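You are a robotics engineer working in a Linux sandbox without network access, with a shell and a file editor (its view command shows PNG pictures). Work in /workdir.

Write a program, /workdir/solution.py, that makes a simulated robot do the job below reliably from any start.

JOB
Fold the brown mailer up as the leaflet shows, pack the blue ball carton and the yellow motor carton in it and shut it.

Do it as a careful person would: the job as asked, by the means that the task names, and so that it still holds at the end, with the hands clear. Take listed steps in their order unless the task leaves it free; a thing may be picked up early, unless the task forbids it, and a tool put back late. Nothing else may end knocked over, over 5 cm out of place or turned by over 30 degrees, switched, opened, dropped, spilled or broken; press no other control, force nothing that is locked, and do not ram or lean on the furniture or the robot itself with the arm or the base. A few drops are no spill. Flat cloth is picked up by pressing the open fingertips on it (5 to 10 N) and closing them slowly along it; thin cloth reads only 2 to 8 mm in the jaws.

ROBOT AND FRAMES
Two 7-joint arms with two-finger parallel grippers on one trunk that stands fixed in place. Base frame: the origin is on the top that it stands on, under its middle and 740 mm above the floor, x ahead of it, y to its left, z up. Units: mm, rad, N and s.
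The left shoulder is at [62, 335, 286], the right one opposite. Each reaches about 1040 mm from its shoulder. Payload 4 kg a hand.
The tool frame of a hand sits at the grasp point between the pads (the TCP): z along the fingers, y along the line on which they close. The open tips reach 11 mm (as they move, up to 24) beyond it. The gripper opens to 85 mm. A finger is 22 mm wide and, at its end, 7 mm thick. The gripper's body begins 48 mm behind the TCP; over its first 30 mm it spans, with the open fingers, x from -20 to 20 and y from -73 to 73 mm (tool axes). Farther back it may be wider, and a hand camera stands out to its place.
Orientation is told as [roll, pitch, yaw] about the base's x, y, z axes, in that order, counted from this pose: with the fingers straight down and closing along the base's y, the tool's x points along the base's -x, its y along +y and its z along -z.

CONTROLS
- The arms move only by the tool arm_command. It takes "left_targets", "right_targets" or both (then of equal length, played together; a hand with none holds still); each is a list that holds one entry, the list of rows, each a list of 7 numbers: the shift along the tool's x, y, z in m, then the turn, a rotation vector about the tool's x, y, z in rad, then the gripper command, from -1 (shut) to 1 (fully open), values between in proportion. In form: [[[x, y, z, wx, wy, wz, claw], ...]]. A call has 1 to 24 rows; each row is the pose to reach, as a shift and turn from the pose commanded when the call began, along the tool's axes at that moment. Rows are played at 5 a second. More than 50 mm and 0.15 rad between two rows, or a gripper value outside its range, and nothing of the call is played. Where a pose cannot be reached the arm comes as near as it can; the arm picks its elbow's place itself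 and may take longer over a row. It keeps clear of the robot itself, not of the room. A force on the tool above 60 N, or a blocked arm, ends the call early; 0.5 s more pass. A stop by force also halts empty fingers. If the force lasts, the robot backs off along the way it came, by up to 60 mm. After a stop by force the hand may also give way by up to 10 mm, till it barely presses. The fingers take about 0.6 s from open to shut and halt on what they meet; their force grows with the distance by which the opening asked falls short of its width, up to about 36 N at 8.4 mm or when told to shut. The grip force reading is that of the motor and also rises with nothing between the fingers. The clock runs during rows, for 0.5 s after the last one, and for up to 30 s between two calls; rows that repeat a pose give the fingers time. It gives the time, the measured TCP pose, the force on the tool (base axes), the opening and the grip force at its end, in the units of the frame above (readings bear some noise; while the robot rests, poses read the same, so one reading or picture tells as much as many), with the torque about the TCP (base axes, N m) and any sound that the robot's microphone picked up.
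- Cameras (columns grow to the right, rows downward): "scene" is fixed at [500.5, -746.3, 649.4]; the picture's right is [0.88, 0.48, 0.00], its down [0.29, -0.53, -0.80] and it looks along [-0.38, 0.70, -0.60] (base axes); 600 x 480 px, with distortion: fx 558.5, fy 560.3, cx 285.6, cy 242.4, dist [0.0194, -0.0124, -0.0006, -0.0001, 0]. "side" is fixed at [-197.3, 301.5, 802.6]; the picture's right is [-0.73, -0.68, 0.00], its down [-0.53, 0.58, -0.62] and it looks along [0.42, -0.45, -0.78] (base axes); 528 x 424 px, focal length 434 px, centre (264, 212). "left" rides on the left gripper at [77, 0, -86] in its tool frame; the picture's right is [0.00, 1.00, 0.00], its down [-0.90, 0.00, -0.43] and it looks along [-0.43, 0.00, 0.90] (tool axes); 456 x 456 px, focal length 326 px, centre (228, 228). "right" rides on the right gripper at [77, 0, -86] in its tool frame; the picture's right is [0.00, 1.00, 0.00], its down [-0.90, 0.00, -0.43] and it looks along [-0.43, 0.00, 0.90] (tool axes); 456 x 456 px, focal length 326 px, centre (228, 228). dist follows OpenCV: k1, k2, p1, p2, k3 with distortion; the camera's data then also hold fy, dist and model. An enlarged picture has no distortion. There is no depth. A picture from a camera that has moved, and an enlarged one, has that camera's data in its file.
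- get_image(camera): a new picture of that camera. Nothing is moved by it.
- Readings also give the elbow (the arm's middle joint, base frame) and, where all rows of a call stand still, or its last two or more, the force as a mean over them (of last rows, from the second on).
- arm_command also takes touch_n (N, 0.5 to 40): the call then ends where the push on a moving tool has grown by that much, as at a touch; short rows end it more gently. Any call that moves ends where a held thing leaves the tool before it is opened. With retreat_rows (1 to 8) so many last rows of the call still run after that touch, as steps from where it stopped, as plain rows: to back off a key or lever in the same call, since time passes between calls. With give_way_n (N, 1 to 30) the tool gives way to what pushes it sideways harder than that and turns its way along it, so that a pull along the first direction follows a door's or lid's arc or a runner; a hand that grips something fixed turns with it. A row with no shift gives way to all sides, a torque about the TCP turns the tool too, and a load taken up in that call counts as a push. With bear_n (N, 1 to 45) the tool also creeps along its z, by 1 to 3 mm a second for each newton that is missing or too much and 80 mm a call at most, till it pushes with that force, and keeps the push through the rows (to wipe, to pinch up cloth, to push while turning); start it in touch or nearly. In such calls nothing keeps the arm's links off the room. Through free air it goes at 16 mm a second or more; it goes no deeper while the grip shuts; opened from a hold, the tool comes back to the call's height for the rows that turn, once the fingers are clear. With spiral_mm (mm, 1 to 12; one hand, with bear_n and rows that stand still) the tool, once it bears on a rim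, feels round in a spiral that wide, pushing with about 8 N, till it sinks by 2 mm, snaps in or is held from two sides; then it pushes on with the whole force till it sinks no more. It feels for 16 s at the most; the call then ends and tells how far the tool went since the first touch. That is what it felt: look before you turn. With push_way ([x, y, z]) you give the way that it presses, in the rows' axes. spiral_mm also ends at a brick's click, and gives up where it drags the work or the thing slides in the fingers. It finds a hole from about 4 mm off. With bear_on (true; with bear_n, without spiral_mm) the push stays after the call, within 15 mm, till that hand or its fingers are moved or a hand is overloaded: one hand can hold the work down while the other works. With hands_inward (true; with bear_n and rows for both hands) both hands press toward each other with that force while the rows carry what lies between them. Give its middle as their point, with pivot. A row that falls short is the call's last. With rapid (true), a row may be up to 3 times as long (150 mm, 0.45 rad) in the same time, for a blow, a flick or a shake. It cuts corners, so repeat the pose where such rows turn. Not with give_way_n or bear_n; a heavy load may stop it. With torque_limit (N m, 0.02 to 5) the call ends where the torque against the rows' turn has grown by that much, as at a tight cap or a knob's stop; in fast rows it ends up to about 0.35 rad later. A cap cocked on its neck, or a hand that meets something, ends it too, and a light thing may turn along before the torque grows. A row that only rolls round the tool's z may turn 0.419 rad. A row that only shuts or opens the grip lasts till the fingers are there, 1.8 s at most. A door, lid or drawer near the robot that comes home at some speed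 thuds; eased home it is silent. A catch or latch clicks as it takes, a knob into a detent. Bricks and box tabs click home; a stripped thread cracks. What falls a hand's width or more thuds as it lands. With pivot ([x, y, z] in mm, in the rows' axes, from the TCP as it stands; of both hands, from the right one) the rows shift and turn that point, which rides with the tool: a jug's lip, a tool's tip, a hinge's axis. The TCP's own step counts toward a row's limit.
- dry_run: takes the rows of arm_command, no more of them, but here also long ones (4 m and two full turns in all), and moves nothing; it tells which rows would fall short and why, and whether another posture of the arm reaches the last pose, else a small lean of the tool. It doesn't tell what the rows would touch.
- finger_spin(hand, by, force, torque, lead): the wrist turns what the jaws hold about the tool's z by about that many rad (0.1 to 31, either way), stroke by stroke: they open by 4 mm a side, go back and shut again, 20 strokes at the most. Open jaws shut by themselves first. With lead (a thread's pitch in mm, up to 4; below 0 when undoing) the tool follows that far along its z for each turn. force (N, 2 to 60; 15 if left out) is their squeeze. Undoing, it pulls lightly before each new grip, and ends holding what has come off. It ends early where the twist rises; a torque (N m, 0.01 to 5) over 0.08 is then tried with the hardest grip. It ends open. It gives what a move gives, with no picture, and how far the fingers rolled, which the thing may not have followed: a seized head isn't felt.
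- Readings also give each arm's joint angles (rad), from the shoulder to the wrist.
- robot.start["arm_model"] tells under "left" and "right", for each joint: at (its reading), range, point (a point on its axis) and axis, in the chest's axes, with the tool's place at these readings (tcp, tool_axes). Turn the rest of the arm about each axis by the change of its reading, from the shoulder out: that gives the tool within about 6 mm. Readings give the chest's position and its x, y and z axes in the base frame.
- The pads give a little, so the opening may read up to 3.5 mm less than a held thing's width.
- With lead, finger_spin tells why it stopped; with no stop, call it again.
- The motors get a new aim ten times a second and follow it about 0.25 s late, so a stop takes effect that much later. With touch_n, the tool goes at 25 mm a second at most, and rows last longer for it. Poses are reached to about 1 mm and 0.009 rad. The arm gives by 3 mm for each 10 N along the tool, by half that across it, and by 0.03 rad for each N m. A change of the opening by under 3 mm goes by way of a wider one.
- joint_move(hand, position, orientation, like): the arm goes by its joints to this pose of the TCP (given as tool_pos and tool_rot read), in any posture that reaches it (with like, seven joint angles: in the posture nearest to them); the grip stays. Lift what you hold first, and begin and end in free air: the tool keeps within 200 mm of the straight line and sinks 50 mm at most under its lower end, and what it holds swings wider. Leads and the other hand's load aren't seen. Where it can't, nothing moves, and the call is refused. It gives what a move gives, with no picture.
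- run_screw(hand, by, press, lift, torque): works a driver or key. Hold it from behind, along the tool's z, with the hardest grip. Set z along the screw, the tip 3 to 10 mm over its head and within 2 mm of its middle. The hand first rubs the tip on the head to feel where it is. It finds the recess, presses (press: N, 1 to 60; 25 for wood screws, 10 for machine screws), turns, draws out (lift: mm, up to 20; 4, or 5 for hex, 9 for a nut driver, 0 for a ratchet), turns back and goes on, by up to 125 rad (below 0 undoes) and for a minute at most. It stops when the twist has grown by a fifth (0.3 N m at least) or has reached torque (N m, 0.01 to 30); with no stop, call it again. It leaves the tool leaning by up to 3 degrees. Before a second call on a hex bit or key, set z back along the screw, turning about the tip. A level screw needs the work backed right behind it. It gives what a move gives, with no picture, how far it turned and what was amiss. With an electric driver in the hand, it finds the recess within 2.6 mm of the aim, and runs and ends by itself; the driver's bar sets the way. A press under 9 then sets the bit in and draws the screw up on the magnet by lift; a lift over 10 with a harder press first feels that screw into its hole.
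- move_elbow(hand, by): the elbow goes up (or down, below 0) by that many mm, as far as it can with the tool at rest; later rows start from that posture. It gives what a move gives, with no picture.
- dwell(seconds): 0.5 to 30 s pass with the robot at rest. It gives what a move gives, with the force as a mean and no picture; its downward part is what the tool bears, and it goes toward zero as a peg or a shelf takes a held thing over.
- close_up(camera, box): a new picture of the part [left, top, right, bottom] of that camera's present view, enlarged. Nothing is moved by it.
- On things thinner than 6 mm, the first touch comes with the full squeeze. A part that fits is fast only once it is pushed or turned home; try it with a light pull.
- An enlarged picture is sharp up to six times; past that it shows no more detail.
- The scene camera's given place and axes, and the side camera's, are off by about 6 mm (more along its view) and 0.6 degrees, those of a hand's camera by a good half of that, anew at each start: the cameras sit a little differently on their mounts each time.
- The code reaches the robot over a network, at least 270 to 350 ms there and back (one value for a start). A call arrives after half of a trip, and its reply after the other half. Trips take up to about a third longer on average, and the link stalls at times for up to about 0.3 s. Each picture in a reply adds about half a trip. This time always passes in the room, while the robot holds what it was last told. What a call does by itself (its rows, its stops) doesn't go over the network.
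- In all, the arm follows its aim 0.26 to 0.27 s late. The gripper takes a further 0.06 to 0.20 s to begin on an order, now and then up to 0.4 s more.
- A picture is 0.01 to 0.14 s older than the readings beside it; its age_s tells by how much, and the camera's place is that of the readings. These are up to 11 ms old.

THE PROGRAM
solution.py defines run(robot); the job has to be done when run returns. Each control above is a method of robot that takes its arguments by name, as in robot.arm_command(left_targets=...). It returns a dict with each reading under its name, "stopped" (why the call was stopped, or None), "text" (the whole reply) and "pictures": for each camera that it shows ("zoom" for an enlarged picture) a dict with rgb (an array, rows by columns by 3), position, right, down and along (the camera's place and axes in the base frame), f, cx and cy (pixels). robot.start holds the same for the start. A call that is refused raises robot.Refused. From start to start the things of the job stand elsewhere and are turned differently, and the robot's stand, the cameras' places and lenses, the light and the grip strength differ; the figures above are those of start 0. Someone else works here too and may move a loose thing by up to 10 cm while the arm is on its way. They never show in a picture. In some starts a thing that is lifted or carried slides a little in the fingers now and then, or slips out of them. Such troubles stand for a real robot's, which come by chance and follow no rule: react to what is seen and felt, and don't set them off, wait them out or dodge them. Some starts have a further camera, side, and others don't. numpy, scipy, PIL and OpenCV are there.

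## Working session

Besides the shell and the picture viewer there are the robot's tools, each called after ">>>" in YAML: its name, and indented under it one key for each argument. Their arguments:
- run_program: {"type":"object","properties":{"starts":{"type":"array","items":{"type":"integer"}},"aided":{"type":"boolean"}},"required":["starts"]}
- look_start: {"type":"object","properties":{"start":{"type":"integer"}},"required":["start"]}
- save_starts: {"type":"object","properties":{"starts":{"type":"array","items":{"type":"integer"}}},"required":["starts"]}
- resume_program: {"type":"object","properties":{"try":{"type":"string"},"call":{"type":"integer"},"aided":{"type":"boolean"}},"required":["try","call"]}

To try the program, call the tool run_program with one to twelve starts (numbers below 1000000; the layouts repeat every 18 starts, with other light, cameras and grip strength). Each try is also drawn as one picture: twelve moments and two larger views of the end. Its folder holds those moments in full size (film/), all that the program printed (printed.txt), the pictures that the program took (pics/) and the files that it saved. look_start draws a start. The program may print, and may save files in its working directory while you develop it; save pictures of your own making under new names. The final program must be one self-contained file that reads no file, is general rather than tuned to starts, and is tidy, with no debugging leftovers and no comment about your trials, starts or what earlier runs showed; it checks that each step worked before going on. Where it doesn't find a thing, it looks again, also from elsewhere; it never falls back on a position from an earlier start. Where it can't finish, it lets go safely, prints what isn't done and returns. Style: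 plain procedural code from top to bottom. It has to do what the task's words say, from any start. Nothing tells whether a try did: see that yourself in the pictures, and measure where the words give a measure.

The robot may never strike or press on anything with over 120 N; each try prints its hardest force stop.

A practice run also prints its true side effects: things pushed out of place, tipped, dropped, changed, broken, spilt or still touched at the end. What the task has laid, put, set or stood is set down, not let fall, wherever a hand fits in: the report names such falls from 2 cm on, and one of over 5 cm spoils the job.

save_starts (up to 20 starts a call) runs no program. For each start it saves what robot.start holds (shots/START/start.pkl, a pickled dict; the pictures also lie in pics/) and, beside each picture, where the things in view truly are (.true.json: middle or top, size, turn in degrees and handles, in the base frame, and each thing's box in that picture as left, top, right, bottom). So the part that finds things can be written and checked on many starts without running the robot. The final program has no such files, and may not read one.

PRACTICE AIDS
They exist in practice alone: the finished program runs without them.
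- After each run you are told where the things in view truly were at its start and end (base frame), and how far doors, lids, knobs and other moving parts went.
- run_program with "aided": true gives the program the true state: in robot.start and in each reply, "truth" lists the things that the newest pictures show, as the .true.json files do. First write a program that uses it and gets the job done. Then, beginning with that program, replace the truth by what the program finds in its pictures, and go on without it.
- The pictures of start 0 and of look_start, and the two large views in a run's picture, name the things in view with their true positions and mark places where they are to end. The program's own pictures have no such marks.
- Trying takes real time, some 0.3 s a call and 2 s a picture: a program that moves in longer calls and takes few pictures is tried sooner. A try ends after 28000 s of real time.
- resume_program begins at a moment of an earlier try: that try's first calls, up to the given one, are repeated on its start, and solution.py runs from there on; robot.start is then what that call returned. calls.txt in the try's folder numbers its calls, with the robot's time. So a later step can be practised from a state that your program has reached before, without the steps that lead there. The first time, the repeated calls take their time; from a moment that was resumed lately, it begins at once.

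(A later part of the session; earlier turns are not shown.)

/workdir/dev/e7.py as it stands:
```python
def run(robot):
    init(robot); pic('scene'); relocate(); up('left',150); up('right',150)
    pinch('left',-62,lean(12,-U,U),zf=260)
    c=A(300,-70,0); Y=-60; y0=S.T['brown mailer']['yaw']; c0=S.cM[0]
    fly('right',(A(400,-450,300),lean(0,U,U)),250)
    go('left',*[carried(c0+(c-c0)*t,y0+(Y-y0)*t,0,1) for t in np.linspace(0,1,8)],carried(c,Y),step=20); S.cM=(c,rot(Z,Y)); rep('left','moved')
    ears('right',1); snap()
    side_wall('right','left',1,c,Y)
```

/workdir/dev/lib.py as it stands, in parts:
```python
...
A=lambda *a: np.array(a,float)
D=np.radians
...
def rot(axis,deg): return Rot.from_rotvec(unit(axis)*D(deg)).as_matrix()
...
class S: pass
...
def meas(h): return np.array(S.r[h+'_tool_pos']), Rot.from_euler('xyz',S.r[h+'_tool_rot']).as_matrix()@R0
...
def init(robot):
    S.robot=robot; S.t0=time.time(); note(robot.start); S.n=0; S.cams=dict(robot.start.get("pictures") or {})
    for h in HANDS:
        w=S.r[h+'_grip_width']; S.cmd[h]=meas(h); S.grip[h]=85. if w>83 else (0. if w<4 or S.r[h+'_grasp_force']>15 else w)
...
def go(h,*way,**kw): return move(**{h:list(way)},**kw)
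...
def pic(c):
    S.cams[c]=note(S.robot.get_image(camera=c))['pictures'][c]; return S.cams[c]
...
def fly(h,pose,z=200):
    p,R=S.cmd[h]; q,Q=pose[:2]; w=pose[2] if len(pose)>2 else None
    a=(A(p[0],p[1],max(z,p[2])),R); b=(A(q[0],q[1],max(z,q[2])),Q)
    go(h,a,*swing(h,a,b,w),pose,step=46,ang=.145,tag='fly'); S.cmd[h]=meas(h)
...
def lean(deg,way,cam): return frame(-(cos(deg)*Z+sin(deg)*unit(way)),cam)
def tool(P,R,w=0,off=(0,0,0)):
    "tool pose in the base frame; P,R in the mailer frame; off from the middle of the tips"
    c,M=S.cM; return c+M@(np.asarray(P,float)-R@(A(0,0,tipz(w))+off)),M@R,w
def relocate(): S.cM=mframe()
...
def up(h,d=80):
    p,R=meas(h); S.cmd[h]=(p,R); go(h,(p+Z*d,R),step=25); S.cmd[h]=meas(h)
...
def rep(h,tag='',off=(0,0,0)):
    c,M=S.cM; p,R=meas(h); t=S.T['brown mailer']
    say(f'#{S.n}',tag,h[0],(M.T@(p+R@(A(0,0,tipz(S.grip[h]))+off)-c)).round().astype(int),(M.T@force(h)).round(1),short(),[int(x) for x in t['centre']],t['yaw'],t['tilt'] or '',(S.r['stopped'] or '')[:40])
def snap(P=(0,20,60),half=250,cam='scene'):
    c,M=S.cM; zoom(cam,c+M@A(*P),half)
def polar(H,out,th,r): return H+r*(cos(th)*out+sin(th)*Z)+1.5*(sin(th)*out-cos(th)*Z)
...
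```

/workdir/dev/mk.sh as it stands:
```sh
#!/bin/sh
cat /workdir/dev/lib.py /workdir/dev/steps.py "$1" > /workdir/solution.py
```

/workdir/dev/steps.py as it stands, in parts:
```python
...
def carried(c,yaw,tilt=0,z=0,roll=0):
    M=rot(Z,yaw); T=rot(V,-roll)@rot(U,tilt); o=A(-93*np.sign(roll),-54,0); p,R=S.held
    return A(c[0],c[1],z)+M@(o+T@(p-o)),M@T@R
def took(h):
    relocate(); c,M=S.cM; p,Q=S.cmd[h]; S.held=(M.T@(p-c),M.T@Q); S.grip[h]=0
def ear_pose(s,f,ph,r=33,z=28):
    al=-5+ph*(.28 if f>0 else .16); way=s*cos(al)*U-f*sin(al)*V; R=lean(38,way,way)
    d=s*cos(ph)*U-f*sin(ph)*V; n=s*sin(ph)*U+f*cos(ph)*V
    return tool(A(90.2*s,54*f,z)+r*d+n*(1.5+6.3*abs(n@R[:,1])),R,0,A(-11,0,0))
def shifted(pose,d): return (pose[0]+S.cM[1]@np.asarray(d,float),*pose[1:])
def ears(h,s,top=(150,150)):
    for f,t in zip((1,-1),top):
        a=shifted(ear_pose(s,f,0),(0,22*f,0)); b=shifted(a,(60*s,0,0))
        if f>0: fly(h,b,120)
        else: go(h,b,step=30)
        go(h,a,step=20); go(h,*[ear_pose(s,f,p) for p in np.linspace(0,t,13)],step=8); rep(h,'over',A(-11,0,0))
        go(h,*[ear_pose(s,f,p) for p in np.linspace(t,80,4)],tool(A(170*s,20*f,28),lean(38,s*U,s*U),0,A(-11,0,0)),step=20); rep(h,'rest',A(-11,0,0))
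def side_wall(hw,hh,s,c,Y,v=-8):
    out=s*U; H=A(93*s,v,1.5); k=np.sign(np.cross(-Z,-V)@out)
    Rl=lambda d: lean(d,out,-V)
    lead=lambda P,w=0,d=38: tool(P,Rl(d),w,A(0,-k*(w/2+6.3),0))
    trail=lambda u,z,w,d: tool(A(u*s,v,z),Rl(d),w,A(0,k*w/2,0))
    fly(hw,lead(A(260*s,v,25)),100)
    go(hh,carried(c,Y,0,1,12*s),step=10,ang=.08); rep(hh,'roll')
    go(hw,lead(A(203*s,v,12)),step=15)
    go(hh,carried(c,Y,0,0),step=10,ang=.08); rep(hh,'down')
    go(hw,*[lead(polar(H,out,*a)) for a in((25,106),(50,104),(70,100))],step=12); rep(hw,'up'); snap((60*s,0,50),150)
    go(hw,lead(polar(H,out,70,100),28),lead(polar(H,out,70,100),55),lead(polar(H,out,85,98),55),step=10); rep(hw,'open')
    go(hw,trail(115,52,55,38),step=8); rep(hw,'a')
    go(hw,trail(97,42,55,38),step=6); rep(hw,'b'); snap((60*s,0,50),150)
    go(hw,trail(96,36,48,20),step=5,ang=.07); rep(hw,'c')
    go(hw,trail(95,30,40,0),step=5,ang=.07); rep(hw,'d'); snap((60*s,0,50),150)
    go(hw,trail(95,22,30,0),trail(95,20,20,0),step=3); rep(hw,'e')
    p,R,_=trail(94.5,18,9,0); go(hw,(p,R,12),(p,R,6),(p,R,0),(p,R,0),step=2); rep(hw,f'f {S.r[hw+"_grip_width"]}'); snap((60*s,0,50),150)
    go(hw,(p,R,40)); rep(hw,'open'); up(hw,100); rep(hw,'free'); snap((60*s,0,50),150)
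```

>>> resume_program:
  try: "020_start8"
  call: 57
  aided: true

```text
start 8: the program ran to its end; ended at 251 s after 15 calls; force stops 0; side effects: spares mailer left side is still touched; picture: runs/022_start8/film.png
truly, at the start (base frame, mm): brown mailer middle [260.0, -197.0, 2.0], turned 85.0 degrees; blue ball carton middle [82.0, 139.0, 13.0], turned 67.0 degrees; brown mailer inside top [256.0, -197.0, 3.0], turned 85.0 degrees; yellow motor carton middle [9.0, 162.0, 14.0], turned 77.0 degrees; brown mailer left front ear middle [333.0, -318.0, 2.0], turned to -0.0 degrees (shut 90.0, open 0.0); brown mailer right front ear middle [353.0, -91.0, 2.0], turned to -0.0 degrees (shut 90.0, open 0.0); brown mailer right inner wall middle [276.0, -7.0, 2.0], turned to -0.0 degrees (shut 90.0, open 0.0); brown mailer front wall middle [344.0, -205.0, 2.0], turned to -0.0 degrees (shut 90.0, open 0.0); brown mailer right wall top middle [274.0, -40.0, 2.0], turned to -0.0 degrees (shut 90.0, open 0.0); brown mailer left outer wall middle [249.0, -321.0, 2.0], turned to 0.0 degrees (shut 90.0, open 0.0); brown mailer left wall top middle [246.0, -355.0, 2.0], turned to -0.0 degrees (shut 90.0, open 0.0); brown mailer left inner wall middle [243.0, -388.0, 2.0], turned to -0.0 degrees (shut 90.0, open 0.0); brown mailer right outer wall middle [271.0, -74.0, 2.0], turned to 0.0 degrees (shut 90.0, open 0.0); brown mailer left back ear middle [167.0, -303.0, 2.0], turned to 0.0 degrees (shut 90.0, open 0.0); brown mailer right back ear middle [187.0, -77.0, 2.0], turned to 0.0 degrees (shut 90.0, open 0.0); brown mailer back wall middle [176.0, -190.0, 2.0], turned to -0.0 degrees (shut 90.0, open 0.0)
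truly, at the end (base frame, mm): brown mailer middle [250.0, -195.0, 2.0], turned -106.0 degrees; blue ball carton middle [82.0, 139.0, 13.0], turned 67.0 degrees; brown mailer inside top [254.0, -197.0, 3.0], turned -106.0 degrees; yellow motor carton middle [9.0, 162.0, 14.0], turned 77.0 degrees; brown mailer left wall top middle [293.0, -44.0, 1.0], turned to 1.5 degrees (shut 90.0, open 0.0); brown mailer left inner wall middle [302.0, -12.0, 3.0], turned to 0.8 degrees (shut 90.0, open 0.0); brown mailer left outer wall middle [284.0, -76.0, 1.0], turned to -0.2 degrees (shut 90.0, open 0.0); brown mailer left front ear middle [226.0, -70.0, 30.0], turned to -0.6 degrees (shut 90.0, open 0.0); brown mailer left back ear middle [339.0, -103.0, 30.0], turned to -9.3 degrees (shut 90.0, open 0.0); brown mailer lid middle [309.0, -212.0, 115.0], turned to 0.7 degrees (shut 90.0, open 0.0); brown mailer back wall middle [304.0, -211.0, 32.0], turned to 86.0 degrees (shut 90.0, open 0.0); brown mailer left lid wing middle [337.0, -112.0, 115.0], turned to 1.4 degrees (shut 90.0, open 0.0); brown mailer right lid wing middle [280.0, -313.0, 115.0], turned to 0.3 degrees (shut 90.0, open 0.0); brown mailer tuck flap middle [313.0, -213.0, 194.0], turned to 1.0 degrees (shut 90.0, open 0.0); brown mailer right back ear middle [277.0, -321.0, 30.0], turned to -9.3 degrees (shut 90.0, open 0.0); brown mailer front wall middle [195.0, -180.0, 32.0], turned to 84.2 degrees (shut 90.0, open 0.0)
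truly, parts that move: brown mailer left front ear turns from 90 (shut) to 0 (open) degrees: -0 at the start, -0.7 to -0 on the way, -0.6 at the end; brown mailer right front ear turns from 90 (shut) to 0 (open) degrees: -0 at the start, -0 to -0 on the way, -0 at the end; brown mailer right inner wall turns from 90 (shut) to 0 (open) degrees: -0 at the start, -0 to -0 on the way, -0 at the end; brown mailer front wall turns from 90 (shut) to 0 (open) degrees: -0 at the start, -0 to 84.3 on the way, 84.2 at the end; brown mailer right wall top turns from 90 (shut) to 0 (open) degrees: -0 at the start, -0 to -0 on the way, -0 at the end; brown mailer left outer wall turns from 90 (shut) to 0 (open) degrees: 0 at the start, -0.2 to 0 on the way, -0.2 at the end; brown mailer left wall top turns from 90 (shut) to 0 (open) degrees: -0 at the start, -0 to 1.6 on the way, 1.5 at the end; brown mailer left inner wall turns from 90 (shut) to 0 (open) degrees: -0 at the start, -0 to 0.9 on the way, 0.8 at the end
#2 over r [ 0 16 35] [-0.3  5.4  8.9] -be=-5 back=139 front=84 +be=-4 [251, -195, 2] -105.0  
#4 rest 15 r [  0 123  59] [-0.  -0.6  0.2] back=83 front=84 [251, -195, 2] -105.0  
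#5 over r [ 1 17 34] [ 1.4  5.  10.1] -be=-5 back=139 front=84 +be=-4 [251, -195, 2] -105.0  
#7 rest 30 r [  1 125  60] [-0.4  0.3  0. ] back=83 front=84 [250, -195, 2] -106.0  
#8 over r [ 1 16 35] [0.8 5.1 8.8] -be=-5 back=139 front=84 +be=-4 [250, -195, 2] -106.0  
#9 rest 0 r [  1 124  60] [ 0.3  0.3 -0.2] back=83 front=84 [250, -195, 2] -106.0  
#10 over r [-1 16 35] [1.1 4.1 9.2] -be=-5 back=139 front=84 +be=-4 [250, -195, 2] -106.0  
#11 rest 0 r [  1 126  60] [-0.6 -0.1 -0.6] back=83 front=84 [250, -195, 2] -106.0  
#12 over r [ 0 14 33] [ 3.1 12.3 30.8] -be=-8 back=142 front=84 +be=-7 [250, -195, 2] -106.0  
#14 rest 2 r [  1 125  59] [-0.7  1.   0.2] -be=-9 back=86 front=84 +be=-9 [250, -195, 2] -106.0  
#15  r [  1 134  52] [ 0.1  0.2 -0.4] -be=-9 back=86 front=84 +be=-9 [250, -195, 2] -106.0
```

```bash
cd /workdir
python3 - <<'E'
s=open('/workdir/dev/steps.py').read()
s=s.replace("def ears(h,s,top=(150,150)):","def ears(h,s,top=(165,150)):")
s=s.replace("for p in np.linspace(0,t,13)],step=8)","for p in np.linspace(0,t,13)],*[ear_pose(s,f,t)]*8,step=8)")
s=s.replace("al=-5+ph*(.28 if f>0 else .16)","al=-5+min(ph,150)*(.28 if f>0 else .16)")
s=s.replace("""    go(hw,trail(95,30,40,0),step=5,ang=.07); rep(hw,'d'); snap((60*s,0,50),150)
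    go(hw,trail(95,22,30,0),trail(95,20,20,0),step=3); rep(hw,'e')
""","""    go(hw,trail(95,32,38,0),step=5,ang=.07); rep(hw,'d')
    go(hw,trail(95,28,28,0),trail(95,24,20,0),step=3); rep(hw,f'e {S.r[hw+"_grip_width"]}')
""").replace("trail(94.5,18,9,0)","trail(94.5,22,9,0)").replace("rep(hw,'up'); snap((60*s,0,50),150)","rep(hw,'up')").replace("rep(hw,'b'); snap((60*s,0,50),150)","rep(hw,'b')")
open('/workdir/dev/steps.py','w').write(s)
E
sh dev/mk.sh dev/e7.py; tail -2 runs/022*/calls.txt
```

```text
71 240.1 s arm_command
72 250.9 s dwell
```

>>> resume_program:
  try: "022_start8"
  call: 72
  aided: true

```text
start 8: the program ran to its end; ended at 332 s after 35 calls; force stops 0; side effects: spares mailer front is still touched; picture: runs/023_start8/film.png
truly, at the start (base frame, mm): brown mailer middle [260.0, -197.0, 2.0], turned 85.0 degrees; blue ball carton middle [82.0, 139.0, 13.0], turned 67.0 degrees; brown mailer inside top [256.0, -197.0, 3.0], turned 85.0 degrees; yellow motor carton middle [9.0, 162.0, 14.0], turned 77.0 degrees; brown mailer left front ear middle [333.0, -318.0, 2.0], turned to -0.0 degrees (shut 90.0, open 0.0); brown mailer right front ear middle [353.0, -91.0, 2.0], turned to -0.0 degrees (shut 90.0, open 0.0); brown mailer right inner wall middle [276.0, -7.0, 2.0], turned to -0.0 degrees (shut 90.0, open 0.0); brown mailer front wall middle [344.0, -205.0, 2.0], turned to -0.0 degrees (shut 90.0, open 0.0); brown mailer right wall top middle [274.0, -40.0, 2.0], turned to -0.0 degrees (shut 90.0, open 0.0); brown mailer left outer wall middle [249.0, -321.0, 2.0], turned to 0.0 degrees (shut 90.0, open 0.0); brown mailer left wall top middle [246.0, -355.0, 2.0], turned to -0.0 degrees (shut 90.0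, open 0.0); brown mailer left inner wall middle [243.0, -388.0, 2.0], turned to -0.0 degrees (shut 90.0, open 0.0); brown mailer right outer wall middle [271.0, -74.0, 2.0], turned to 0.0 degrees (shut 90.0, open 0.0); brown mailer left back ear middle [167.0, -303.0, 2.0], turned to 0.0 degrees (shut 90.0, open 0.0); brown mailer right back ear middle [187.0, -77.0, 2.0], turned to 0.0 degrees (shut 90.0, open 0.0); brown mailer back wall middle [176.0, -190.0, 2.0], turned to -0.0 degrees (shut 90.0, open 0.0)
truly, at the end (base frame, mm): brown mailer middle [301.0, -72.0, 2.0], turned -60.0 degrees; blue ball carton middle [82.0, 139.0, 13.0], turned 67.0 degrees; brown mailer inside top [304.0, -70.0, 4.0], turned -60.0 degrees; yellow motor carton middle [9.0, 162.0, 14.0], turned 77.0 degrees; brown mailer left front ear middle [197.0, -1.0, 33.0], turned to -0.6 degrees (shut 90.0, open 0.0); brown mailer front wall middle [254.0, -99.0, 33.0], turned to 90.2 degrees (shut 90.0, open 0.0); brown mailer right inner wall middle [354.0, -164.0, 70.0], turned to 66.3 degrees (shut 90.0, open 0.0); brown mailer right lid wing middle [419.0, -125.0, 113.0], turned to 0.3 degrees (shut 90.0, open 0.0); brown mailer left outer wall middle [239.0, 36.0, 4.0], turned to 0.7 degrees (shut 90.0, open 0.0); brown mailer right wall top middle [367.0, -186.0, 52.0], turned to 34.7 degrees (shut 90.0, open 0.0); brown mailer left wall top middle [222.0, 65.0, 5.0], turned to 1.2 degrees (shut 90.0, open 0.0); brown mailer right front ear middle [320.0, -166.0, 31.0], turned to 86.6 degrees (shut 90.0, open 0.0); brown mailer right back ear middle [378.0, -134.0, 35.0], turned to 84.8 degrees (shut 90.0, open 0.0); brown mailer right outer wall middle [357.0, -169.0, 25.0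], turned to 51.4 degrees (shut 90.0, open 0.0); brown mailer lid middle [367.0, -35.0, 114.0], turned to 0.4 degrees (shut 90.0, open 0.0); brown mailer left back ear middle [299.0, 58.0, 31.0], turned to -9.2 degrees (shut 90.0, open 0.0)
truly, parts that move: brown mailer left front ear turns from 90 (shut) to 0 (open) degrees: -0 at the start, -0.7 to -0 on the way, -0.6 at the end; brown mailer right front ear turns from 90 (shut) to 0 (open) degrees: -0 at the start, -0.5 to 144 on the way, 86.6 at the end; brown mailer right inner wall turns from 90 (shut) to 0 (open) degrees: -0 at the start, -0 to 122.6 on the way, 66.3 at the end; brown mailer front wall turns from 90 (shut) to 0 (open) degrees: -0 at the start, -0 to 90.3 on the way, 90.2 at the end; brown mailer right wall top turns from 90 (shut) to 0 (open) degrees: -0 at the start, -0 to 68.6 on the way, 34.7 at the end; brown mailer left outer wall turns from 90 (shut) to 0 (open) degrees: 0 at the start, -0.2 to 2.9 on the way, 0.7 at the end; brown mailer left wall top turns from 90 (shut) to 0 (open) degrees: -0 at the start, -0 to 4.8 on the way, 1.2 at the end; brown mailer left inner wall turns from 90 (shut) to 0 (open) degrees: -0 at the start, -0 to 0.9 on the way, 0.8 at the end
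#6 pinch 2.7 l [-62 -53  27] [ 0.2 -0.  -0.4] -be=-9 back=84 +be=-9 front=90 [251, -195, 2] -106.0  
#8 moved l [-60 -55  26] [-0.5  0.2  0.1] -be=-9 back=81 +be=-9 front=90 [300, -72, 2] -60.0  
#12 over r [60 40 27] [-0.2 -0.5  0.6] -be=-9 back=76 +be=151 front=90 [300, -71, 2] -60.0  
#13 rest r [172  20  27] [-0.3  0.3 -0.3] -be=-9 back=76 +be=85 front=90 [300, -71, 2] -60.0  
#17 over r [ 66 -32  27] [ 0.3  1.1 -0.5] -be=-9 back=76 +be=85 front=90 +fe=144 [300, -72, 2] -60.0  
#18 rest r [172 -21  27] [ 0.3 -0.6  1.1] -be=-9 back=76 +be=85 front=90 +fe=81 [300, -71, 2] -60.0  
#21 roll l [-64 -55  36] [1.7 1.3 8.4] -wall top=5 -outer=3 -be=-9 back=76 +be=85 front=90 +fe=81 [299, -70, 20] -60.0 8 
#23 down l [-58 -55  30] [-3.6  1.2  4.4] -be=-9 back=76 +be=85 front=90 +outer=12 +fe=81 +inner=7 +wall top=8 [300, -72, 3] -60.0 1 
#24 up r [134  -9  91] [ 0.5  0.1 -0.1] -be=-9 back=76 +be=85 front=90 +outer=69 +fe=88 +inner=6 +wall top=7 [301, -72, 3] -60.0 1 
#25 open r [129  -8  79] [ 0.6  0.2 -0.4] -be=-9 back=76 +be=88 front=90 +outer=85 +fe=89 +inner=4 +wall top=5 [301, -72, 3] -60.0 1 
#26 a r [94 -8 70] [2.4 0.7 0.8] -be=-9 back=76 +be=92 front=90 +outer=90 +fe=90 +inner=12 +wall top=34 [301, -72, 3] -60.0 1 
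#27 b r [76 -8 60] [1.3 1.8 1.3] -be=-9 back=76 +be=95 front=90 +outer=90 +fe=90 +inner=13 +wall top=60 [300, -72, 3] -60.0 1 
#28 c r [74 -8 46] [ 2.9 -1.7  4.6] -be=-9 back=77 +be=98 front=90 +outer=90 +fe=90 +inner=42 +wall top=69 [301, -72, 3] -60.0 1 
#29 d r [78 -7 34] [3.7 0.  6.1] -be=-9 back=77 +be=95 front=90 +outer=90 +fe=90 +inner=75 +wall top=62 [301, -71, 3] -60.0 1 
#30 e 21.7 r [85 -7 29] [ 1.8 -0.3 11.7] -be=-9 back=77 +be=92 front=90 +outer=90 +fe=90 +inner=106 +wall top=55 [300, -71, 3] -60.0 1 
#31 f 9.2 r [91 -7 25] [ 4.7 -1.4 10.6] -be=-9 back=78 +be=90 front=90 +outer=90 +fe=90 +inner=123 +wall top=57 [300, -71, 3] -60.0 1 
#33 open r [90 -8 23] [-0.7  1.4  0.3] -be=-9 back=79 +be=89 front=90 +outer=89 +fe=89 +inner=107 +wall top=47 [301, -72, 3] -60.0 1 
#34 free r [ 90  -8 125] [-0.6  1.   0.5] -be=-9 back=79 +be=85 front=90 +outer=51 +fe=87 +inner=66 +wall top=35 [301, -72, 2] -60.0 1
```

```bash
cd /workdir
cat >> dev/steps.py <<'E'
def nudge_back(h,u=30,top=95):
    e=A(-11,0,0); RB=lean(38,V,V); H=A(u,54,1.5); pol=lambda t,r=50: tool(polar(H,V,t,r),RB,0,e)
    a=tool(A(u,100,50),RB,0,e); fly(h,a,60)
    go(h,pol(70),pol(top),step=6); rep(h,'nudge',e); go(h,pol(80),step=2); go(h,a,step=20); rep(h,'nudged',e)
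E
cat > dev/e7.py <<'E'
def run(robot):
    init(robot); pic('scene'); took('left'); c=S.cM[0]; Y=S.T['brown mailer']['yaw']
    e=A(-11,0,0); R=lean(38,U+V,U+V)
    go('right',tool(A(190,90,50),R,0,e),tool(A(120,110,50),lean(38,V,V),0,e))
    nudge_back('right')
    go('right',tool(A(120,110,50),lean(38,V,V),0,e),tool(A(200,90,50),R,0,e))
    side_wall('right','left',1,c,Y)
E
sh dev/mk.sh dev/e7.py
```

```text
(no output)
```

>>> resume_program:
  try: "023_start8"
  call: 90
  aided: true

```text
start 8: the program ran to its end; ended at 350 s after 24 calls; force stops 0; side effects: spares mailer front is still touched; picture: runs/024_start8/film.png
truly, at the start (base frame, mm): brown mailer middle [260.0, -197.0, 2.0], turned 85.0 degrees; blue ball carton middle [82.0, 139.0, 13.0], turned 67.0 degrees; brown mailer inside top [256.0, -197.0, 3.0], turned 85.0 degrees; yellow motor carton middle [9.0, 162.0, 14.0], turned 77.0 degrees; brown mailer left front ear middle [333.0, -318.0, 2.0], turned to -0.0 degrees (shut 90.0, open 0.0); brown mailer right front ear middle [353.0, -91.0, 2.0], turned to -0.0 degrees (shut 90.0, open 0.0); brown mailer right inner wall middle [276.0, -7.0, 2.0], turned to -0.0 degrees (shut 90.0, open 0.0); brown mailer front wall middle [344.0, -205.0, 2.0], turned to -0.0 degrees (shut 90.0, open 0.0); brown mailer right wall top middle [274.0, -40.0, 2.0], turned to -0.0 degrees (shut 90.0, open 0.0); brown mailer left outer wall middle [249.0, -321.0, 2.0], turned to 0.0 degrees (shut 90.0, open 0.0); brown mailer left wall top middle [246.0, -355.0, 2.0], turned to -0.0 degrees (shut 90.0, open 0.0); brown mailer left inner wall middle [243.0, -388.0, 2.0], turned to -0.0 degrees (shut 90.0, open 0.0); brown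 mailer right outer wall middle [271.0, -74.0, 2.0], turned to 0.0 degrees (shut 90.0, open 0.0); brown mailer left back ear middle [167.0, -303.0, 2.0], turned to 0.0 degrees (shut 90.0, open 0.0); brown mailer right back ear middle [187.0, -77.0, 2.0], turned to 0.0 degrees (shut 90.0, open 0.0); brown mailer back wall middle [176.0, -190.0, 2.0], turned to -0.0 degrees (shut 90.0, open 0.0)
truly, at the end (base frame, mm): brown mailer middle [300.0, -70.0, 3.0], turned -60.0 degrees; blue ball carton middle [82.0, 139.0, 13.0], turned 67.0 degrees; brown mailer inside top [304.0, -68.0, 4.0], turned -60.0 degrees; yellow motor carton middle [9.0, 162.0, 14.0], turned 77.0 degrees; brown mailer left front ear middle [196.0, 1.0, 34.0], turned to -0.6 degrees (shut 90.0, open 0.0); brown mailer front wall middle [254.0, -98.0, 33.0], turned to 89.6 degrees (shut 90.0, open 0.0); brown mailer right inner wall middle [352.0, -159.0, 66.0], turned to 61.6 degrees (shut 90.0, open 0.0); brown mailer right lid wing middle [412.0, -128.0, 114.0], turned to 0.3 degrees (shut 90.0, open 0.0); brown mailer left outer wall middle [238.0, 37.0, 5.0], turned to 0.7 degrees (shut 90.0, open 0.0); brown mailer right wall top middle [366.0, -184.0, 52.0], turned to 46.9 degrees (shut 90.0, open 0.0); brown mailer left wall top middle [221.0, 66.0, 6.0], turned to 1.2 degrees (shut 90.0, open 0.0); brown mailer right front ear middle [320.0, -165.0, 31.0], turned to 86.1 degrees (shut 90.0, open 0.0); brown mailer right back ear middle [376.0, -133.0, 33.0], turned to 84.8 degrees (shut 90.0, open 0.0); brown mailer lid middle [360.0, -37.0, 115.0], turned to 0.4 degrees (shut 90.0, open 0.0); brown mailer right outer wall middle [357.0, -168.0, 25.0], turned to 51.2 degrees (shut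 90.0, open 0.0); brown mailer left back ear middle [297.0, 58.0, 32.0], turned to -9.2 degrees (shut 90.0, open 0.0)
truly, parts that move: brown mailer left front ear turns from 90 (shut) to 0 (open) degrees: -0 at the start, -0.6 to -0 on the way, -0.6 at the end; brown mailer right front ear turns from 90 (shut) to 0 (open) degrees: -0 at the start, -0.5 to 144 on the way, 86.1 at the end; brown mailer right inner wall turns from 90 (shut) to 0 (open) degrees: -0 at the start, -0 to 111.2 on the way, 61.6 at the end; brown mailer front wall turns from 90 (shut) to 0 (open) degrees: -0 at the start, -0 to 91.3 on the way, 89.6 at the end; brown mailer right wall top turns from 90 (shut) to 0 (open) degrees: -0 at the start, -0 to 84.1 on the way, 46.9 at the end; brown mailer left outer wall turns from 90 (shut) to 0 (open) degrees: 0 at the start, -0.2 to 2.9 on the way, 0.7 at the end; brown mailer left wall top turns from 90 (shut) to 0 (open) degrees: -0 at the start, -0 to 5 on the way, 1.2 at the end; brown mailer left inner wall turns from 90 (shut) to 0 (open) degrees: -0 at the start, -0 to 0.8 on the way, 0.8 at the end
#4 nudge r [31 51 53] [ 0.6  2.5 -0.1] front=91 +fe=81 +be=85 -be=-9 back=92 [299, -72, 3] -60.0 1 
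#6 nudged r [ 31 100  51] [ 0.2 -0.1 -0.8] front=90 +fe=81 +be=85 -be=-9 back=86 [300, -71, 2] -60.0  
#9 roll l [-66 -54  37] [ 1.3 -0.   6.4] front=90 -outer=3 +fe=81 -wall top=5 +be=85 -be=-9 back=82 [299, -69, 21] -60.0 8 
#11 down l [-60 -54  30] [-2.6  0.3  4.1] +inner=7 +wall top=7 front=90 +outer=11 +fe=81 +be=85 -be=-9 back=82 [300, -71, 3] -60.0 1 
#12 up r [132  -8  92] [ 0.1 -0.6 -1.6] +inner=6 +wall top=7 front=90 +outer=68 +fe=88 +be=85 -be=-9 back=82 [300, -71, 3] -60.0 1 
#13 open r [128  -8  79] [0.8 0.4 0. ] +inner=4 +wall top=5 front=90 +outer=84 +fe=89 +be=88 -be=-9 back=82 [300, -71, 3] -60.0 1 
#14 a r [94 -8 68] [2.8 0.4 1.8] +inner=12 +wall top=34 front=90 +outer=90 +fe=90 +be=90 -be=-9 back=81 [300, -70, 3] -60.0 1 
#15 b r [75 -8 60] [2.2 1.3 0.6] +inner=10 +wall top=63 front=90 +outer=90 +fe=90 +be=90 -be=-9 back=81 [300, -70, 3] -60.0 1 
#16 c r [73 -8 45] [0.3 0.5 1.9] +inner=38 +wall top=72 front=90 +outer=90 +fe=90 +be=90 -be=-9 back=82 [300, -70, 3] -60.0 1 
#17 d r [76 -8 31] [ 1.7  1.4 -0.7] +inner=60 +wall top=78 front=90 +outer=90 +fe=90 +be=90 -be=-9 back=83 [300, -71, 3] -60.0 1 
#19 e 20.5 r [86 -8 24] [ 0.6 -0.2  1.2] +inner=81 +wall top=84 front=90 +outer=89 +fe=89 +be=89 -be=-9 back=83 [300, -71, 3] -60.0 1 
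#20 f 9.2 r [90 -7 25] [-1.8 -0.8  5.2] +inner=111 +wall top=69 front=90 +outer=90 +fe=90 +be=90 -be=-9 back=83 [301, -70, 3] -60.0 1 
#22 open r [90 -7 27] [-1.2  0.3  0.8] +inner=90 +wall top=67 front=90 +outer=88 +fe=89 +be=89 -be=-9 back=83 [300, -70, 3] -60.0 1 
#23 free r [ 90  -8 123] [ 0.3  0.4 -0.9] +inner=62 +wall top=47 front=90 +outer=51 +fe=86 +be=85 -be=-9 back=83 [300, -70, 3] -60.0 1
```

```bash
cd /workdir; cat > dev/e9.py <<'E'
def run(robot):
    init(robot); pic('scene'); relocate(); h='right'; s=1; v=-8
    R=lean(0,U,-V); P=lambda z,w: (tool(A(89.8,v,z),R,9)[0],S.cM[1]@R,w)
    go(h,P(40,22),step=6); rep(h,'up')
    go(h,P(40,14),P(40,7),P(40,7),P(40,7)); rep(h,f'light {S.r[h+"_grip_width"]} {S.r[h+"_grasp_force"]}')
    go(h,P(30,7),step=2); rep(h,f'drag {S.r[h+"_grip_width"]} {S.r[h+"_grasp_force"]}')
    go(h,P(30,3),P(30,3),P(30,3),P(20,3),step=2); rep(h,f'drag {S.r[h+"_grip_width"]} {S.r[h+"_grasp_force"]}')
    go(h,P(20,0),P(20,0),P(20,0),P(10,0),step=2); rep(h,f'drag {S.r[h+"_grip_width"]} {S.r[h+"_grasp_force"]}')
    go(h,P(20,30)); rep(h,'open')
E
sh dev/mk.sh dev/e9.py
```

```text
(no output)
```

>>> resume_program:
  try: "024_start8"
  call: 109
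  aided: true

```text
start 8: the program crashed; ended at 355 s after 6 calls; force stops 1, the hardest at 60 N; side effects: spares mailer front is still touched; spares mailer right side is still touched; spares mailer right inner is still touched; picture: runs/025_start8/film.png
truly, at the start (base frame, mm): brown mailer middle [260.0, -197.0, 2.0], turned 85.0 degrees; blue ball carton middle [82.0, 139.0, 13.0], turned 67.0 degrees; brown mailer inside top [256.0, -197.0, 3.0], turned 85.0 degrees; yellow motor carton middle [9.0, 162.0, 14.0], turned 77.0 degrees; brown mailer left front ear middle [333.0, -318.0, 2.0], turned to -0.0 degrees (shut 90.0, open 0.0); brown mailer right front ear middle [353.0, -91.0, 2.0], turned to -0.0 degrees (shut 90.0, open 0.0); brown mailer right inner wall middle [276.0, -7.0, 2.0], turned to -0.0 degrees (shut 90.0, open 0.0); brown mailer front wall middle [344.0, -205.0, 2.0], turned to -0.0 degrees (shut 90.0, open 0.0); brown mailer right wall top middle [274.0, -40.0, 2.0], turned to -0.0 degrees (shut 90.0, open 0.0); brown mailer left outer wall middle [249.0, -321.0, 2.0], turned to 0.0 degrees (shut 90.0, open 0.0); brown mailer left wall top middle [246.0, -355.0, 2.0], turned to -0.0 degrees (shut 90.0, open 0.0); brown mailer left inner wall middle [243.0, -388.0, 2.0], turned to -0.0 degrees (shut 90.0, open 0.0); brown mailer right outer wall middle [271.0, -74.0, 2.0], turned to 0.0 degrees (shut 90.0, open 0.0); brown mailer left back ear middle [167.0, -303.0, 2.0], turned to 0.0 degrees (shut 90.0, open 0.0); brown mailer right back ear middle [187.0, -77.0, 2.0], turned to 0.0 degrees (shut 90.0, open 0.0); brown mailer back wall middle [176.0, -190.0, 2.0], turned to -0.0 degrees (shut 90.0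, open 0.0)
truly, at the end (base frame, mm): brown mailer middle [301.0, -71.0, 3.0], turned -60.0 degrees; blue ball carton middle [82.0, 139.0, 13.0], turned 67.0 degrees; brown mailer inside top [304.0, -69.0, 4.0], turned -60.0 degrees; yellow motor carton middle [9.0, 162.0, 14.0], turned 77.0 degrees; brown mailer right wall top middle [346.0, -149.0, 63.0], turned to 78.0 degrees (shut 90.0, open 0.0); brown mailer right inner wall middle [344.0, -146.0, 34.0], turned to 102.3 degrees (shut 90.0, open 0.0); brown mailer right outer wall middle [348.0, -152.0, 32.0], turned to 90.0 degrees (shut 90.0, open 0.0); brown mailer right front ear middle [320.0, -164.0, 31.0], turned to 89.5 degrees (shut 90.0, open 0.0); brown mailer left front ear middle [197.0, 0.0, 33.0], turned to -0.6 degrees (shut 90.0, open 0.0); brown mailer front wall middle [254.0, -98.0, 33.0], turned to 89.7 degrees (shut 90.0, open 0.0); brown mailer left outer wall middle [239.0, 37.0, 4.0], turned to 0.7 degrees (shut 90.0, open 0.0); brown mailer right lid wing middle [412.0, -129.0, 114.0], turned to 0.3 degrees (shut 90.0, open 0.0); brown mailer back wall middle [351.0, -42.0, 33.0], turned to 83.2 degrees (shut 90.0, open 0.0); brown mailer left wall top middle [222.0, 66.0, 5.0], turned to 1.2 degrees (shut 90.0, open 0.0); brown mailer lid middle [360.0, -38.0, 115.0], turned to 0.3 degrees (shut 90.0, open 0.0); brown mailer left lid wing middle [307.0, 52.0, 117.0], turned to 1.3 degrees (shut 90.0, open 0.0)
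truly, parts that move: brown mailer left front ear turns from 90 (shut) to 0 (open) degrees: -0 at the start, -0.6 to -0 on the way, -0.6 at the end; brown mailer right front ear turns from 90 (shut) to 0 (open) degrees: -0 at the start, -0 to 90.1 on the way, 89.5 at the end; brown mailer right inner wall turns from 90 (shut) to 0 (open) degrees: -0 at the start, -0 to 105.2 on the way, 102.3 at the end; brown mailer front wall turns from 90 (shut) to 0 (open) degrees: -0 at the start, -0 to 91.3 on the way, 89.7 at the end; brown mailer right wall top turns from 90 (shut) to 0 (open) degrees: -0 at the start, -0 to 84.1 on the way, 78 at the end; brown mailer left outer wall turns from 90 (shut) to 0 (open) degrees: 0 at the start, 0 to 2.9 on the way, 0.7 at the end; brown mailer left wall top turns from 90 (shut) to 0 (open) degrees: -0 at the start, -0 to 5 on the way, 1.2 at the end; brown mailer left inner wall turns from 90 (shut) to 0 (open) degrees: -0 at the start, -0 to 0.8 on the way, 0.8 at the end
#2 up r [89 -7 40] [-2.9 -0.3 -0.7] +inner=81 +wall top=76 +outer=88 +fe=89 +be=89 front=89 back=83 -be=-9 [301, -72, 3] -60.0 1 
#3 light 12.5 20.7 r [90 -8 41] [-2.3  0.5  0.8] +inner=100 +wall top=73 +outer=89 +fe=89 +be=89 front=89 back=83 -be=-9 [300, -71, 3] -60.0 1 
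#4 drag 12.5 21.1 r [90 -8 40] [-0.6 -5.6 25.5] +inner=101 +wall top=72 +outer=90 +fe=90 +be=90 front=90 back=83 -be=-9 [301, -71, 3] -60.0 1 
#5 drag 11.6 35.6 r [89 -8 40] [ 0.1 -9.2 56.1] +inner=105 +wall top=70 +outer=90 +fe=90 +be=90 front=90 back=83 -be=-9 [301, -71, 3] -60.0 1 
SHORT 6  right [ 1. -0. 26.] 0.01 [1.042, 0.555, 0.661, 2.244, -0.696, 0.545, -2.459] stopped in row 6 (right hand): the force on the tool passed its limit at 60 N (the readings are from after the stop); the commanded pose is now the measured one
Traceback (most recent call last):
  File "solution.py", line 209, in run
    go(h,P(20,0),P(20,0),P(20,0),P(10,0),step=2); rep(h,f'drag {S.r[h+"_grip_width"]} {S.r[h+"_grasp_force"]}')
    ~~^^^^^^^^^^^^^^^^^^^^^^^^^^^^^^^^^^^^^^^^^^
  File "solution.py", line 70, in go
    def go(h,*way,**kw): return move(**{h:list(way)},**kw)
                                ~~~~^^^^^^^^^^^^^^^^^^^^^^
  File "solution.py", line 67, in move
    if bad: raise RuntimeError('fell short '+str(extra)[:300])
            ^^^^^^^^^^^^^^^^^^^^^^^^^^^^^^^^^^^^^^^^^^^^^^^^^^
RuntimeError: fell short ['stops so far: 1, the hardest at 60 N']
```

```bash
cd /workdir; cat > dev/e9.py <<'E'
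def run(robot):
    init(robot); relocate() if 'brown mailer' in S.T else (pic('scene'),relocate()); h='right'; s=1; v=-8
    p,R=meas(h); P=lambda dz,w: (p+Z*dz,R,w)
    t=lambda: f'{S.r[h+"_grip_width"]} {S.r[h+"_grasp_force"]}'
    rep(h,'start '+t())
    go(h,*[P(2,7)]*4); rep(h,'light '+t())
    go(h,P(-4,7),step=2); rep(h,'drag '+t())
    go(h,P(-10,7),step=2); rep(h,'drag '+t())
    go(h,P(-16,7),step=2); rep(h,'drag '+t())
    go(h,P(0,7),P(0,30),step=4); rep(h,'open')
E
sh dev/mk.sh dev/e9.py
```

```text
(no output)
```

>>> resume_program:
  try: "024_start8"
  call: 110
  aided: true

```text
start 8: the program ran to its end; ended at 354 s after 5 calls; force stops 0; side effects: spares mailer front is still touched; picture: runs/026_start8/film.png
truly, at the start (base frame, mm): brown mailer middle [260.0, -197.0, 2.0], turned 85.0 degrees; blue ball carton middle [82.0, 139.0, 13.0], turned 67.0 degrees; brown mailer inside top [256.0, -197.0, 3.0], turned 85.0 degrees; yellow motor carton middle [9.0, 162.0, 14.0], turned 77.0 degrees; brown mailer left front ear middle [333.0, -318.0, 2.0], turned to -0.0 degrees (shut 90.0, open 0.0); brown mailer right front ear middle [353.0, -91.0, 2.0], turned to -0.0 degrees (shut 90.0, open 0.0); brown mailer right inner wall middle [276.0, -7.0, 2.0], turned to -0.0 degrees (shut 90.0, open 0.0); brown mailer front wall middle [344.0, -205.0, 2.0], turned to -0.0 degrees (shut 90.0, open 0.0); brown mailer right wall top middle [274.0, -40.0, 2.0], turned to -0.0 degrees (shut 90.0, open 0.0); brown mailer left outer wall middle [249.0, -321.0, 2.0], turned to 0.0 degrees (shut 90.0, open 0.0); brown mailer left wall top middle [246.0, -355.0, 2.0], turned to -0.0 degrees (shut 90.0, open 0.0); brown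 mailer left inner wall middle [243.0, -388.0, 2.0], turned to -0.0 degrees (shut 90.0, open 0.0); brown mailer right outer wall middle [271.0, -74.0, 2.0], turned to 0.0 degrees (shut 90.0, open 0.0); brown mailer left back ear middle [167.0, -303.0, 2.0], turned to 0.0 degrees (shut 90.0, open 0.0); brown mailer right back ear middle [187.0, -77.0, 2.0], turned to 0.0 degrees (shut 90.0, open 0.0); brown mailer back wall middle [176.0, -190.0, 2.0], turned to -0.0 degrees (shut 90.0, open 0.0)
truly, at the end (base frame, mm): brown mailer middle [300.0, -70.0, 3.0], turned -60.0 degrees; blue ball carton middle [82.0, 139.0, 13.0], turned 67.0 degrees; brown mailer inside top [304.0, -68.0, 4.0], turned -60.0 degrees; yellow motor carton middle [9.0, 162.0, 14.0], turned 77.0 degrees; brown mailer right inner wall middle [344.0, -145.0, 34.0], turned to 101.5 degrees (shut 90.0, open 0.0); brown mailer right outer wall middle [347.0, -152.0, 32.0], turned to 89.7 degrees (shut 90.0, open 0.0); brown mailer right wall top middle [346.0, -149.0, 63.0], turned to 77.7 degrees (shut 90.0, open 0.0); brown mailer right front ear middle [319.0, -164.0, 31.0], turned to 89.5 degrees (shut 90.0, open 0.0); brown mailer left front ear middle [196.0, 1.0, 33.0], turned to -0.6 degrees (shut 90.0, open 0.0); brown mailer front wall middle [253.0, -98.0, 33.0], turned to 89.9 degrees (shut 90.0, open 0.0); brown mailer left outer wall middle [238.0, 37.0, 5.0], turned to 0.7 degrees (shut 90.0, open 0.0); brown mailer right lid wing middle [411.0, -128.0, 114.0], turned to 0.3 degrees (shut 90.0, open 0.0); brown mailer back wall middle [350.0, -42.0, 33.0], turned to 83.3 degrees (shut 90.0, open 0.0); brown mailer left wall top middle [221.0, 66.0, 6.0], turned to 1.2 degrees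 (shut 90.0, open 0.0); brown mailer lid middle [359.0, -38.0, 115.0], turned to 0.4 degrees (shut 90.0, open 0.0); brown mailer left lid wing middle [306.0, 52.0, 117.0], turned to 1.3 degrees (shut 90.0, open 0.0)
truly, parts that move: brown mailer left front ear turns from 90 (shut) to 0 (open) degrees: -0 at the start, -0.6 to -0 on the way, -0.6 at the end; brown mailer right front ear turns from 90 (shut) to 0 (open) degrees: -0 at the start, -0 to 89.8 on the way, 89.5 at the end; brown mailer right inner wall turns from 90 (shut) to 0 (open) degrees: -0 at the start, -0 to 111.2 on the way, 101.5 at the end; brown mailer front wall turns from 90 (shut) to 0 (open) degrees: -0 at the start, -0 to 89.9 on the way, 89.9 at the end; brown mailer right wall top turns from 90 (shut) to 0 (open) degrees: -0 at the start, -0 to 84.1 on the way, 77.7 at the end; brown mailer left outer wall turns from 90 (shut) to 0 (open) degrees: 0 at the start, 0 to 0.7 on the way, 0.7 at the end; brown mailer left wall top turns from 90 (shut) to 0 (open) degrees: -0 at the start, -0 to 1.2 on the way, 1.2 at the end; brown mailer left inner wall turns from 90 (shut) to 0 (open) degrees: -0 at the start, -0 to -0 on the way, -0 at the end
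#0 start 9.1 31.5 r [91 -9 25] [-3.  -0.4  4.5] +inner=111 +wall top=69 +outer=90 +fe=90 front=90 back=83 [301, -70, 3] -60.0 1 
#1 light 9.1 9.4 r [91 -9 25] [-1.3 -0.4  2.2] +inner=111 +wall top=69 +outer=90 +fe=90 front=90 back=83 [300, -71, 3] -60.0 1 
  HEARD 2 heard: click, click
#2 drag 9.5 9.9 r [91 -9 23] [-2.1 -2.  15.2] +inner=100 +wall top=80 +outer=90 +fe=90 front=90 back=83 [301, -71, 3] -60.0 1 
#3 drag 9.1 10.1 r [91 -8 17] [-1.6 -0.7 15.4] +inner=100 +wall top=81 +outer=90 +fe=90 front=90 back=83 [301, -71, 3] -60.0 1 
#4 drag 9.1 9.8 r [90 -7 11] [-1.1 -0.2 14.1] +inner=99 +wall top=81 +outer=90 +fe=90 front=90 back=83 [301, -71, 3] -60.0 1 
#5 open r [91 -9 22] [-0.1  0.4  0.1] +inner=102 +wall top=78 +outer=90 +fe=90 front=90 back=83 [300, -70, 3] -60.0 1
```

```bash
cd /workdir
python3 - <<'E'
s=open('/workdir/dev/steps.py').read()
s=s.replace("""; rep(hw,f'f {S.r[hw+"_grip_width"]}'); snap((60*s,0,50),150)
    go(hw,(p,R,40)); rep(hw,'open'); up(hw,100); rep(hw,'free'); snap((60*s,0,50),150)
""","""; rep(hw,f'f {S.r[hw+"_grip_width"]}')
    go(hw,*[(p+Z*2,R,7)]*3,(p-Z*8,R,7),step=2); rep(hw,'drag')
    go(hw,(p,R,7),(p,R,40),step=4); rep(hw,'open'); up(hw,100); rep(hw,'free')
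""")
s+='''
def pinch_side(h,s,v=-12,d=12,z=25,zf=150,cam=-1):
    R=lean(0,s*U,cam*V) if not d else lean(d,-V,cam*V)
    fly(h,tool(A(89.8*s,v-65*np.tan(D(d)),z+65),R,40),zf)
    p,Q,_=tool(A(89.8*s,v,z),R,9)
    go(h,(p,Q,40),step=15); go(h,(p,Q,20),(p,Q,0),(p,Q,0),(p,Q,0)); rep(h,f'pinch {S.r[h+"_grip_width"]}')
    c,M=S.cM; S.held=(M.T@(p-c),M.T@Q)
def carry(h,c,Y):
    c0,M=S.cM; y0=np.degrees(np.arctan2(M[1,0],M[0,0])); Y=y0+(Y-y0+180)%360-180
    go(h,*[carried(c0+(c-c0)*t,y0+(Y-y0)*t,0,1) for t in np.linspace(0,1,8)],carried(c,Y),step=25); S.cM=(c,rot(Z,Y)); rep(h,'moved')
def letgo(h,w=40,d=100):
    go(h,(*S.cmd[h],w)); up(h,d)
'''
open('/workdir/dev/steps.py','w').write(s)
E
cat > dev/e9.py <<'E'
def run(robot):
    init(robot); pic('scene'); took('left'); up('right',120)
    fly('right',(A(400,-350,300),lean(0,U,-V)),250)
    c=A(300,60,0); Y=-120; carry('left',c,Y); letgo('left',40,150); relocate()
    fly('left',(A(480,300,250),lean(20,U,U),0),200)
    pinch_side('right',1,v=0,d=10,zf=200)
    ears('left',-1); snap()
    side_wall('left','right',-1,S.cM[0],S.T['brown mailer']['yaw']); letgo('right',40,150); rep('right','end'); snap()
E
sh dev/mk.sh dev/e9.py
```

```text
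(no output)
```

>>> resume_program:
  try: "026_start8"
  call: 115
  aided: true

```text
start 8: the program crashed; ended at 366 s after 6 calls; force stops 0; side effects: none; picture: runs/027_start8/film.png
truly, at the start (base frame, mm): brown mailer middle [260.0, -197.0, 2.0], turned 85.0 degrees; blue ball carton middle [82.0, 139.0, 13.0], turned 67.0 degrees; brown mailer inside top [256.0, -197.0, 3.0], turned 85.0 degrees; yellow motor carton middle [9.0, 162.0, 14.0], turned 77.0 degrees; brown mailer left front ear middle [333.0, -318.0, 2.0], turned to -0.0 degrees (shut 90.0, open 0.0); brown mailer right front ear middle [353.0, -91.0, 2.0], turned to -0.0 degrees (shut 90.0, open 0.0); brown mailer right inner wall middle [276.0, -7.0, 2.0], turned to -0.0 degrees (shut 90.0, open 0.0); brown mailer front wall middle [344.0, -205.0, 2.0], turned to -0.0 degrees (shut 90.0, open 0.0); brown mailer right wall top middle [274.0, -40.0, 2.0], turned to -0.0 degrees (shut 90.0, open 0.0); brown mailer left outer wall middle [249.0, -321.0, 2.0], turned to 0.0 degrees (shut 90.0, open 0.0); brown mailer left wall top middle [246.0, -355.0, 2.0], turned to -0.0 degrees (shut 90.0, open 0.0); brown mailer left inner wall middle [243.0, -388.0, 2.0], turned to -0.0 degrees (shut 90.0, open 0.0); brown mailer right outer wall middle [271.0, -74.0, 2.0], turned to 0.0 degrees (shut 90.0, open 0.0); brown mailer left back ear middle [167.0, -303.0, 2.0], turned to 0.0 degrees (shut 90.0, open 0.0); brown mailer right back ear middle [187.0, -77.0, 2.0], turned to 0.0 degrees (shut 90.0, open 0.0); brown mailer back wall middle [176.0, -190.0, 2.0], turned to -0.0 degrees (shut 90.0, open 0.0)
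truly, at the end (base frame, mm): brown mailer middle [297.0, 46.0, 2.0], turned -116.0 degrees; blue ball carton middle [82.0, 139.0, 13.0], turned 67.0 degrees; yellow motor carton middle [9.0, 162.0, 14.0], turned 77.0 degrees; brown mailer left front ear middle [298.0, 172.0, 31.0], turned to -0.6 degrees (shut 90.0, open 0.0); brown mailer front wall middle [248.0, 70.0, 32.0], turned to 89.9 degrees (shut 90.0, open 0.0); brown mailer left outer wall middle [351.0, 158.0, 2.0], turned to 0.1 degrees (shut 90.0, open 0.0); brown mailer left wall top middle [366.0, 188.0, 2.0], turned to 1.1 degrees (shut 90.0, open 0.0); brown mailer back wall middle [349.0, 21.0, 32.0], turned to 83.3 degrees (shut 90.0, open 0.0); brown mailer left back ear middle [402.0, 122.0, 30.0], turned to -9.2 degrees (shut 90.0, open 0.0); brown mailer left lid wing middle [402.0, 111.0, 115.0], turned to 1.2 degrees (shut 90.0, open 0.0); brown mailer lid middle [357.0, 17.0, 114.0], turned to 0.3 degrees (shut 90.0, open 0.0); brown mailer left inner wall middle [381.0, 218.0, 3.0], turned to 0.7 degrees (shut 90.0, open 0.0); brown mailer right wall top middle [257.0, -35.0, 63.0], turned to 77.7 degrees (shut 90.0, open 0.0); brown mailer right outer wall middle [256.0, -38.0, 32.0], turned to 89.7 degrees (shut 90.0, open 0.0); brown mailer right back ear middle [288.0, -50.0, 33.0], turned to 89.4 degrees (shut 90.0, open 0.0); brown mailer tuck flap middle [365.0, 13.0, 193.0], turned to 0.9 degrees (shut 90.0, open 0.0)
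truly, parts that move: brown mailer left front ear turns from 90 (shut) to 0 (open) degrees: -0 at the start, -0.6 to -0 on the way, -0.6 at the end; brown mailer right front ear turns from 90 (shut) to 0 (open) degrees: -0 at the start, -0 to 89.8 on the way, 89.5 at the end; brown mailer right inner wall turns from 90 (shut) to 0 (open) degrees: -0 at the start, -0 to 111.2 on the way, 101.5 at the end; brown mailer front wall turns from 90 (shut) to 0 (open) degrees: -0 at the start, -0 to 89.9 on the way, 89.9 at the end; brown mailer right wall top turns from 90 (shut) to 0 (open) degrees: -0 at the start, -0 to 84.1 on the way, 77.7 at the end; brown mailer left outer wall turns from 90 (shut) to 0 (open) degrees: 0 at the start, 0 to 0.7 on the way, 0.1 at the end; brown mailer left wall top turns from 90 (shut) to 0 (open) degrees: -0 at the start, -0 to 1.2 on the way, 1.1 at the end; brown mailer left inner wall turns from 90 (shut) to 0 (open) degrees: -0 at the start, -0 to 0.7 on the way, 0.7 at the end
#4 moved l [-45 -54  31] [-0.2 -0.6 -0.7] +inner=102 +outer=90 +wall top=78 +fe=90 front=90 back=83 [299, 48, 4] -115.0 1 stopped in row 16 (left hand): the arm w
SHORT 6  left [  -3.   -4. -145.] 0.02 [-0.161, 0.714, -0.969, 2.354, 0.923, 0.442, 0.506] stopped in row 2 (left hand): the arm was blocked (upper arm on something outside); the commanded pose is now the measured one
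Traceback (most recent call last):
  File "solution.py", line 218, in run
    c=A(300,60,0); Y=-120; carry('left',c,Y); letgo('left',40,150); relocate()
                                              ~~~~~^^^^^^^^^^^^^^^
  File "solution.py", line 214, in letgo
    go(h,(*S.cmd[h],w)); up(h,d)
                         ~~^^^^^
  File "solution.py", line 127, in up
    p,R=meas(h); S.cmd[h]=(p,R); go(h,(p+Z*d,R),step=25); S.cmd[h]=meas(h)
                                 ~~^^^^^^^^^^^^^^^^^^^^^
  File "solution.py", line 70, in go
    def go(h,*way,**kw): return move(**{h:list(way)},**kw)
                                ~~~~^^^^^^^^^^^^^^^^^^^^^^
  File "solution.py", line 67, in move
    if bad: raise RuntimeError('fell short '+str(extra)[:300])
            ^^^^^^^^^^^^^^^^^^^^^^^^^^^^^^^^^^^^^^^^^^^^^^^^^^
RuntimeError: fell short ['the left upper arm leant on something, up to 55 N', 'hardest press of base, trunk or arm so far: 50 N', 'stops so far: 2']
```

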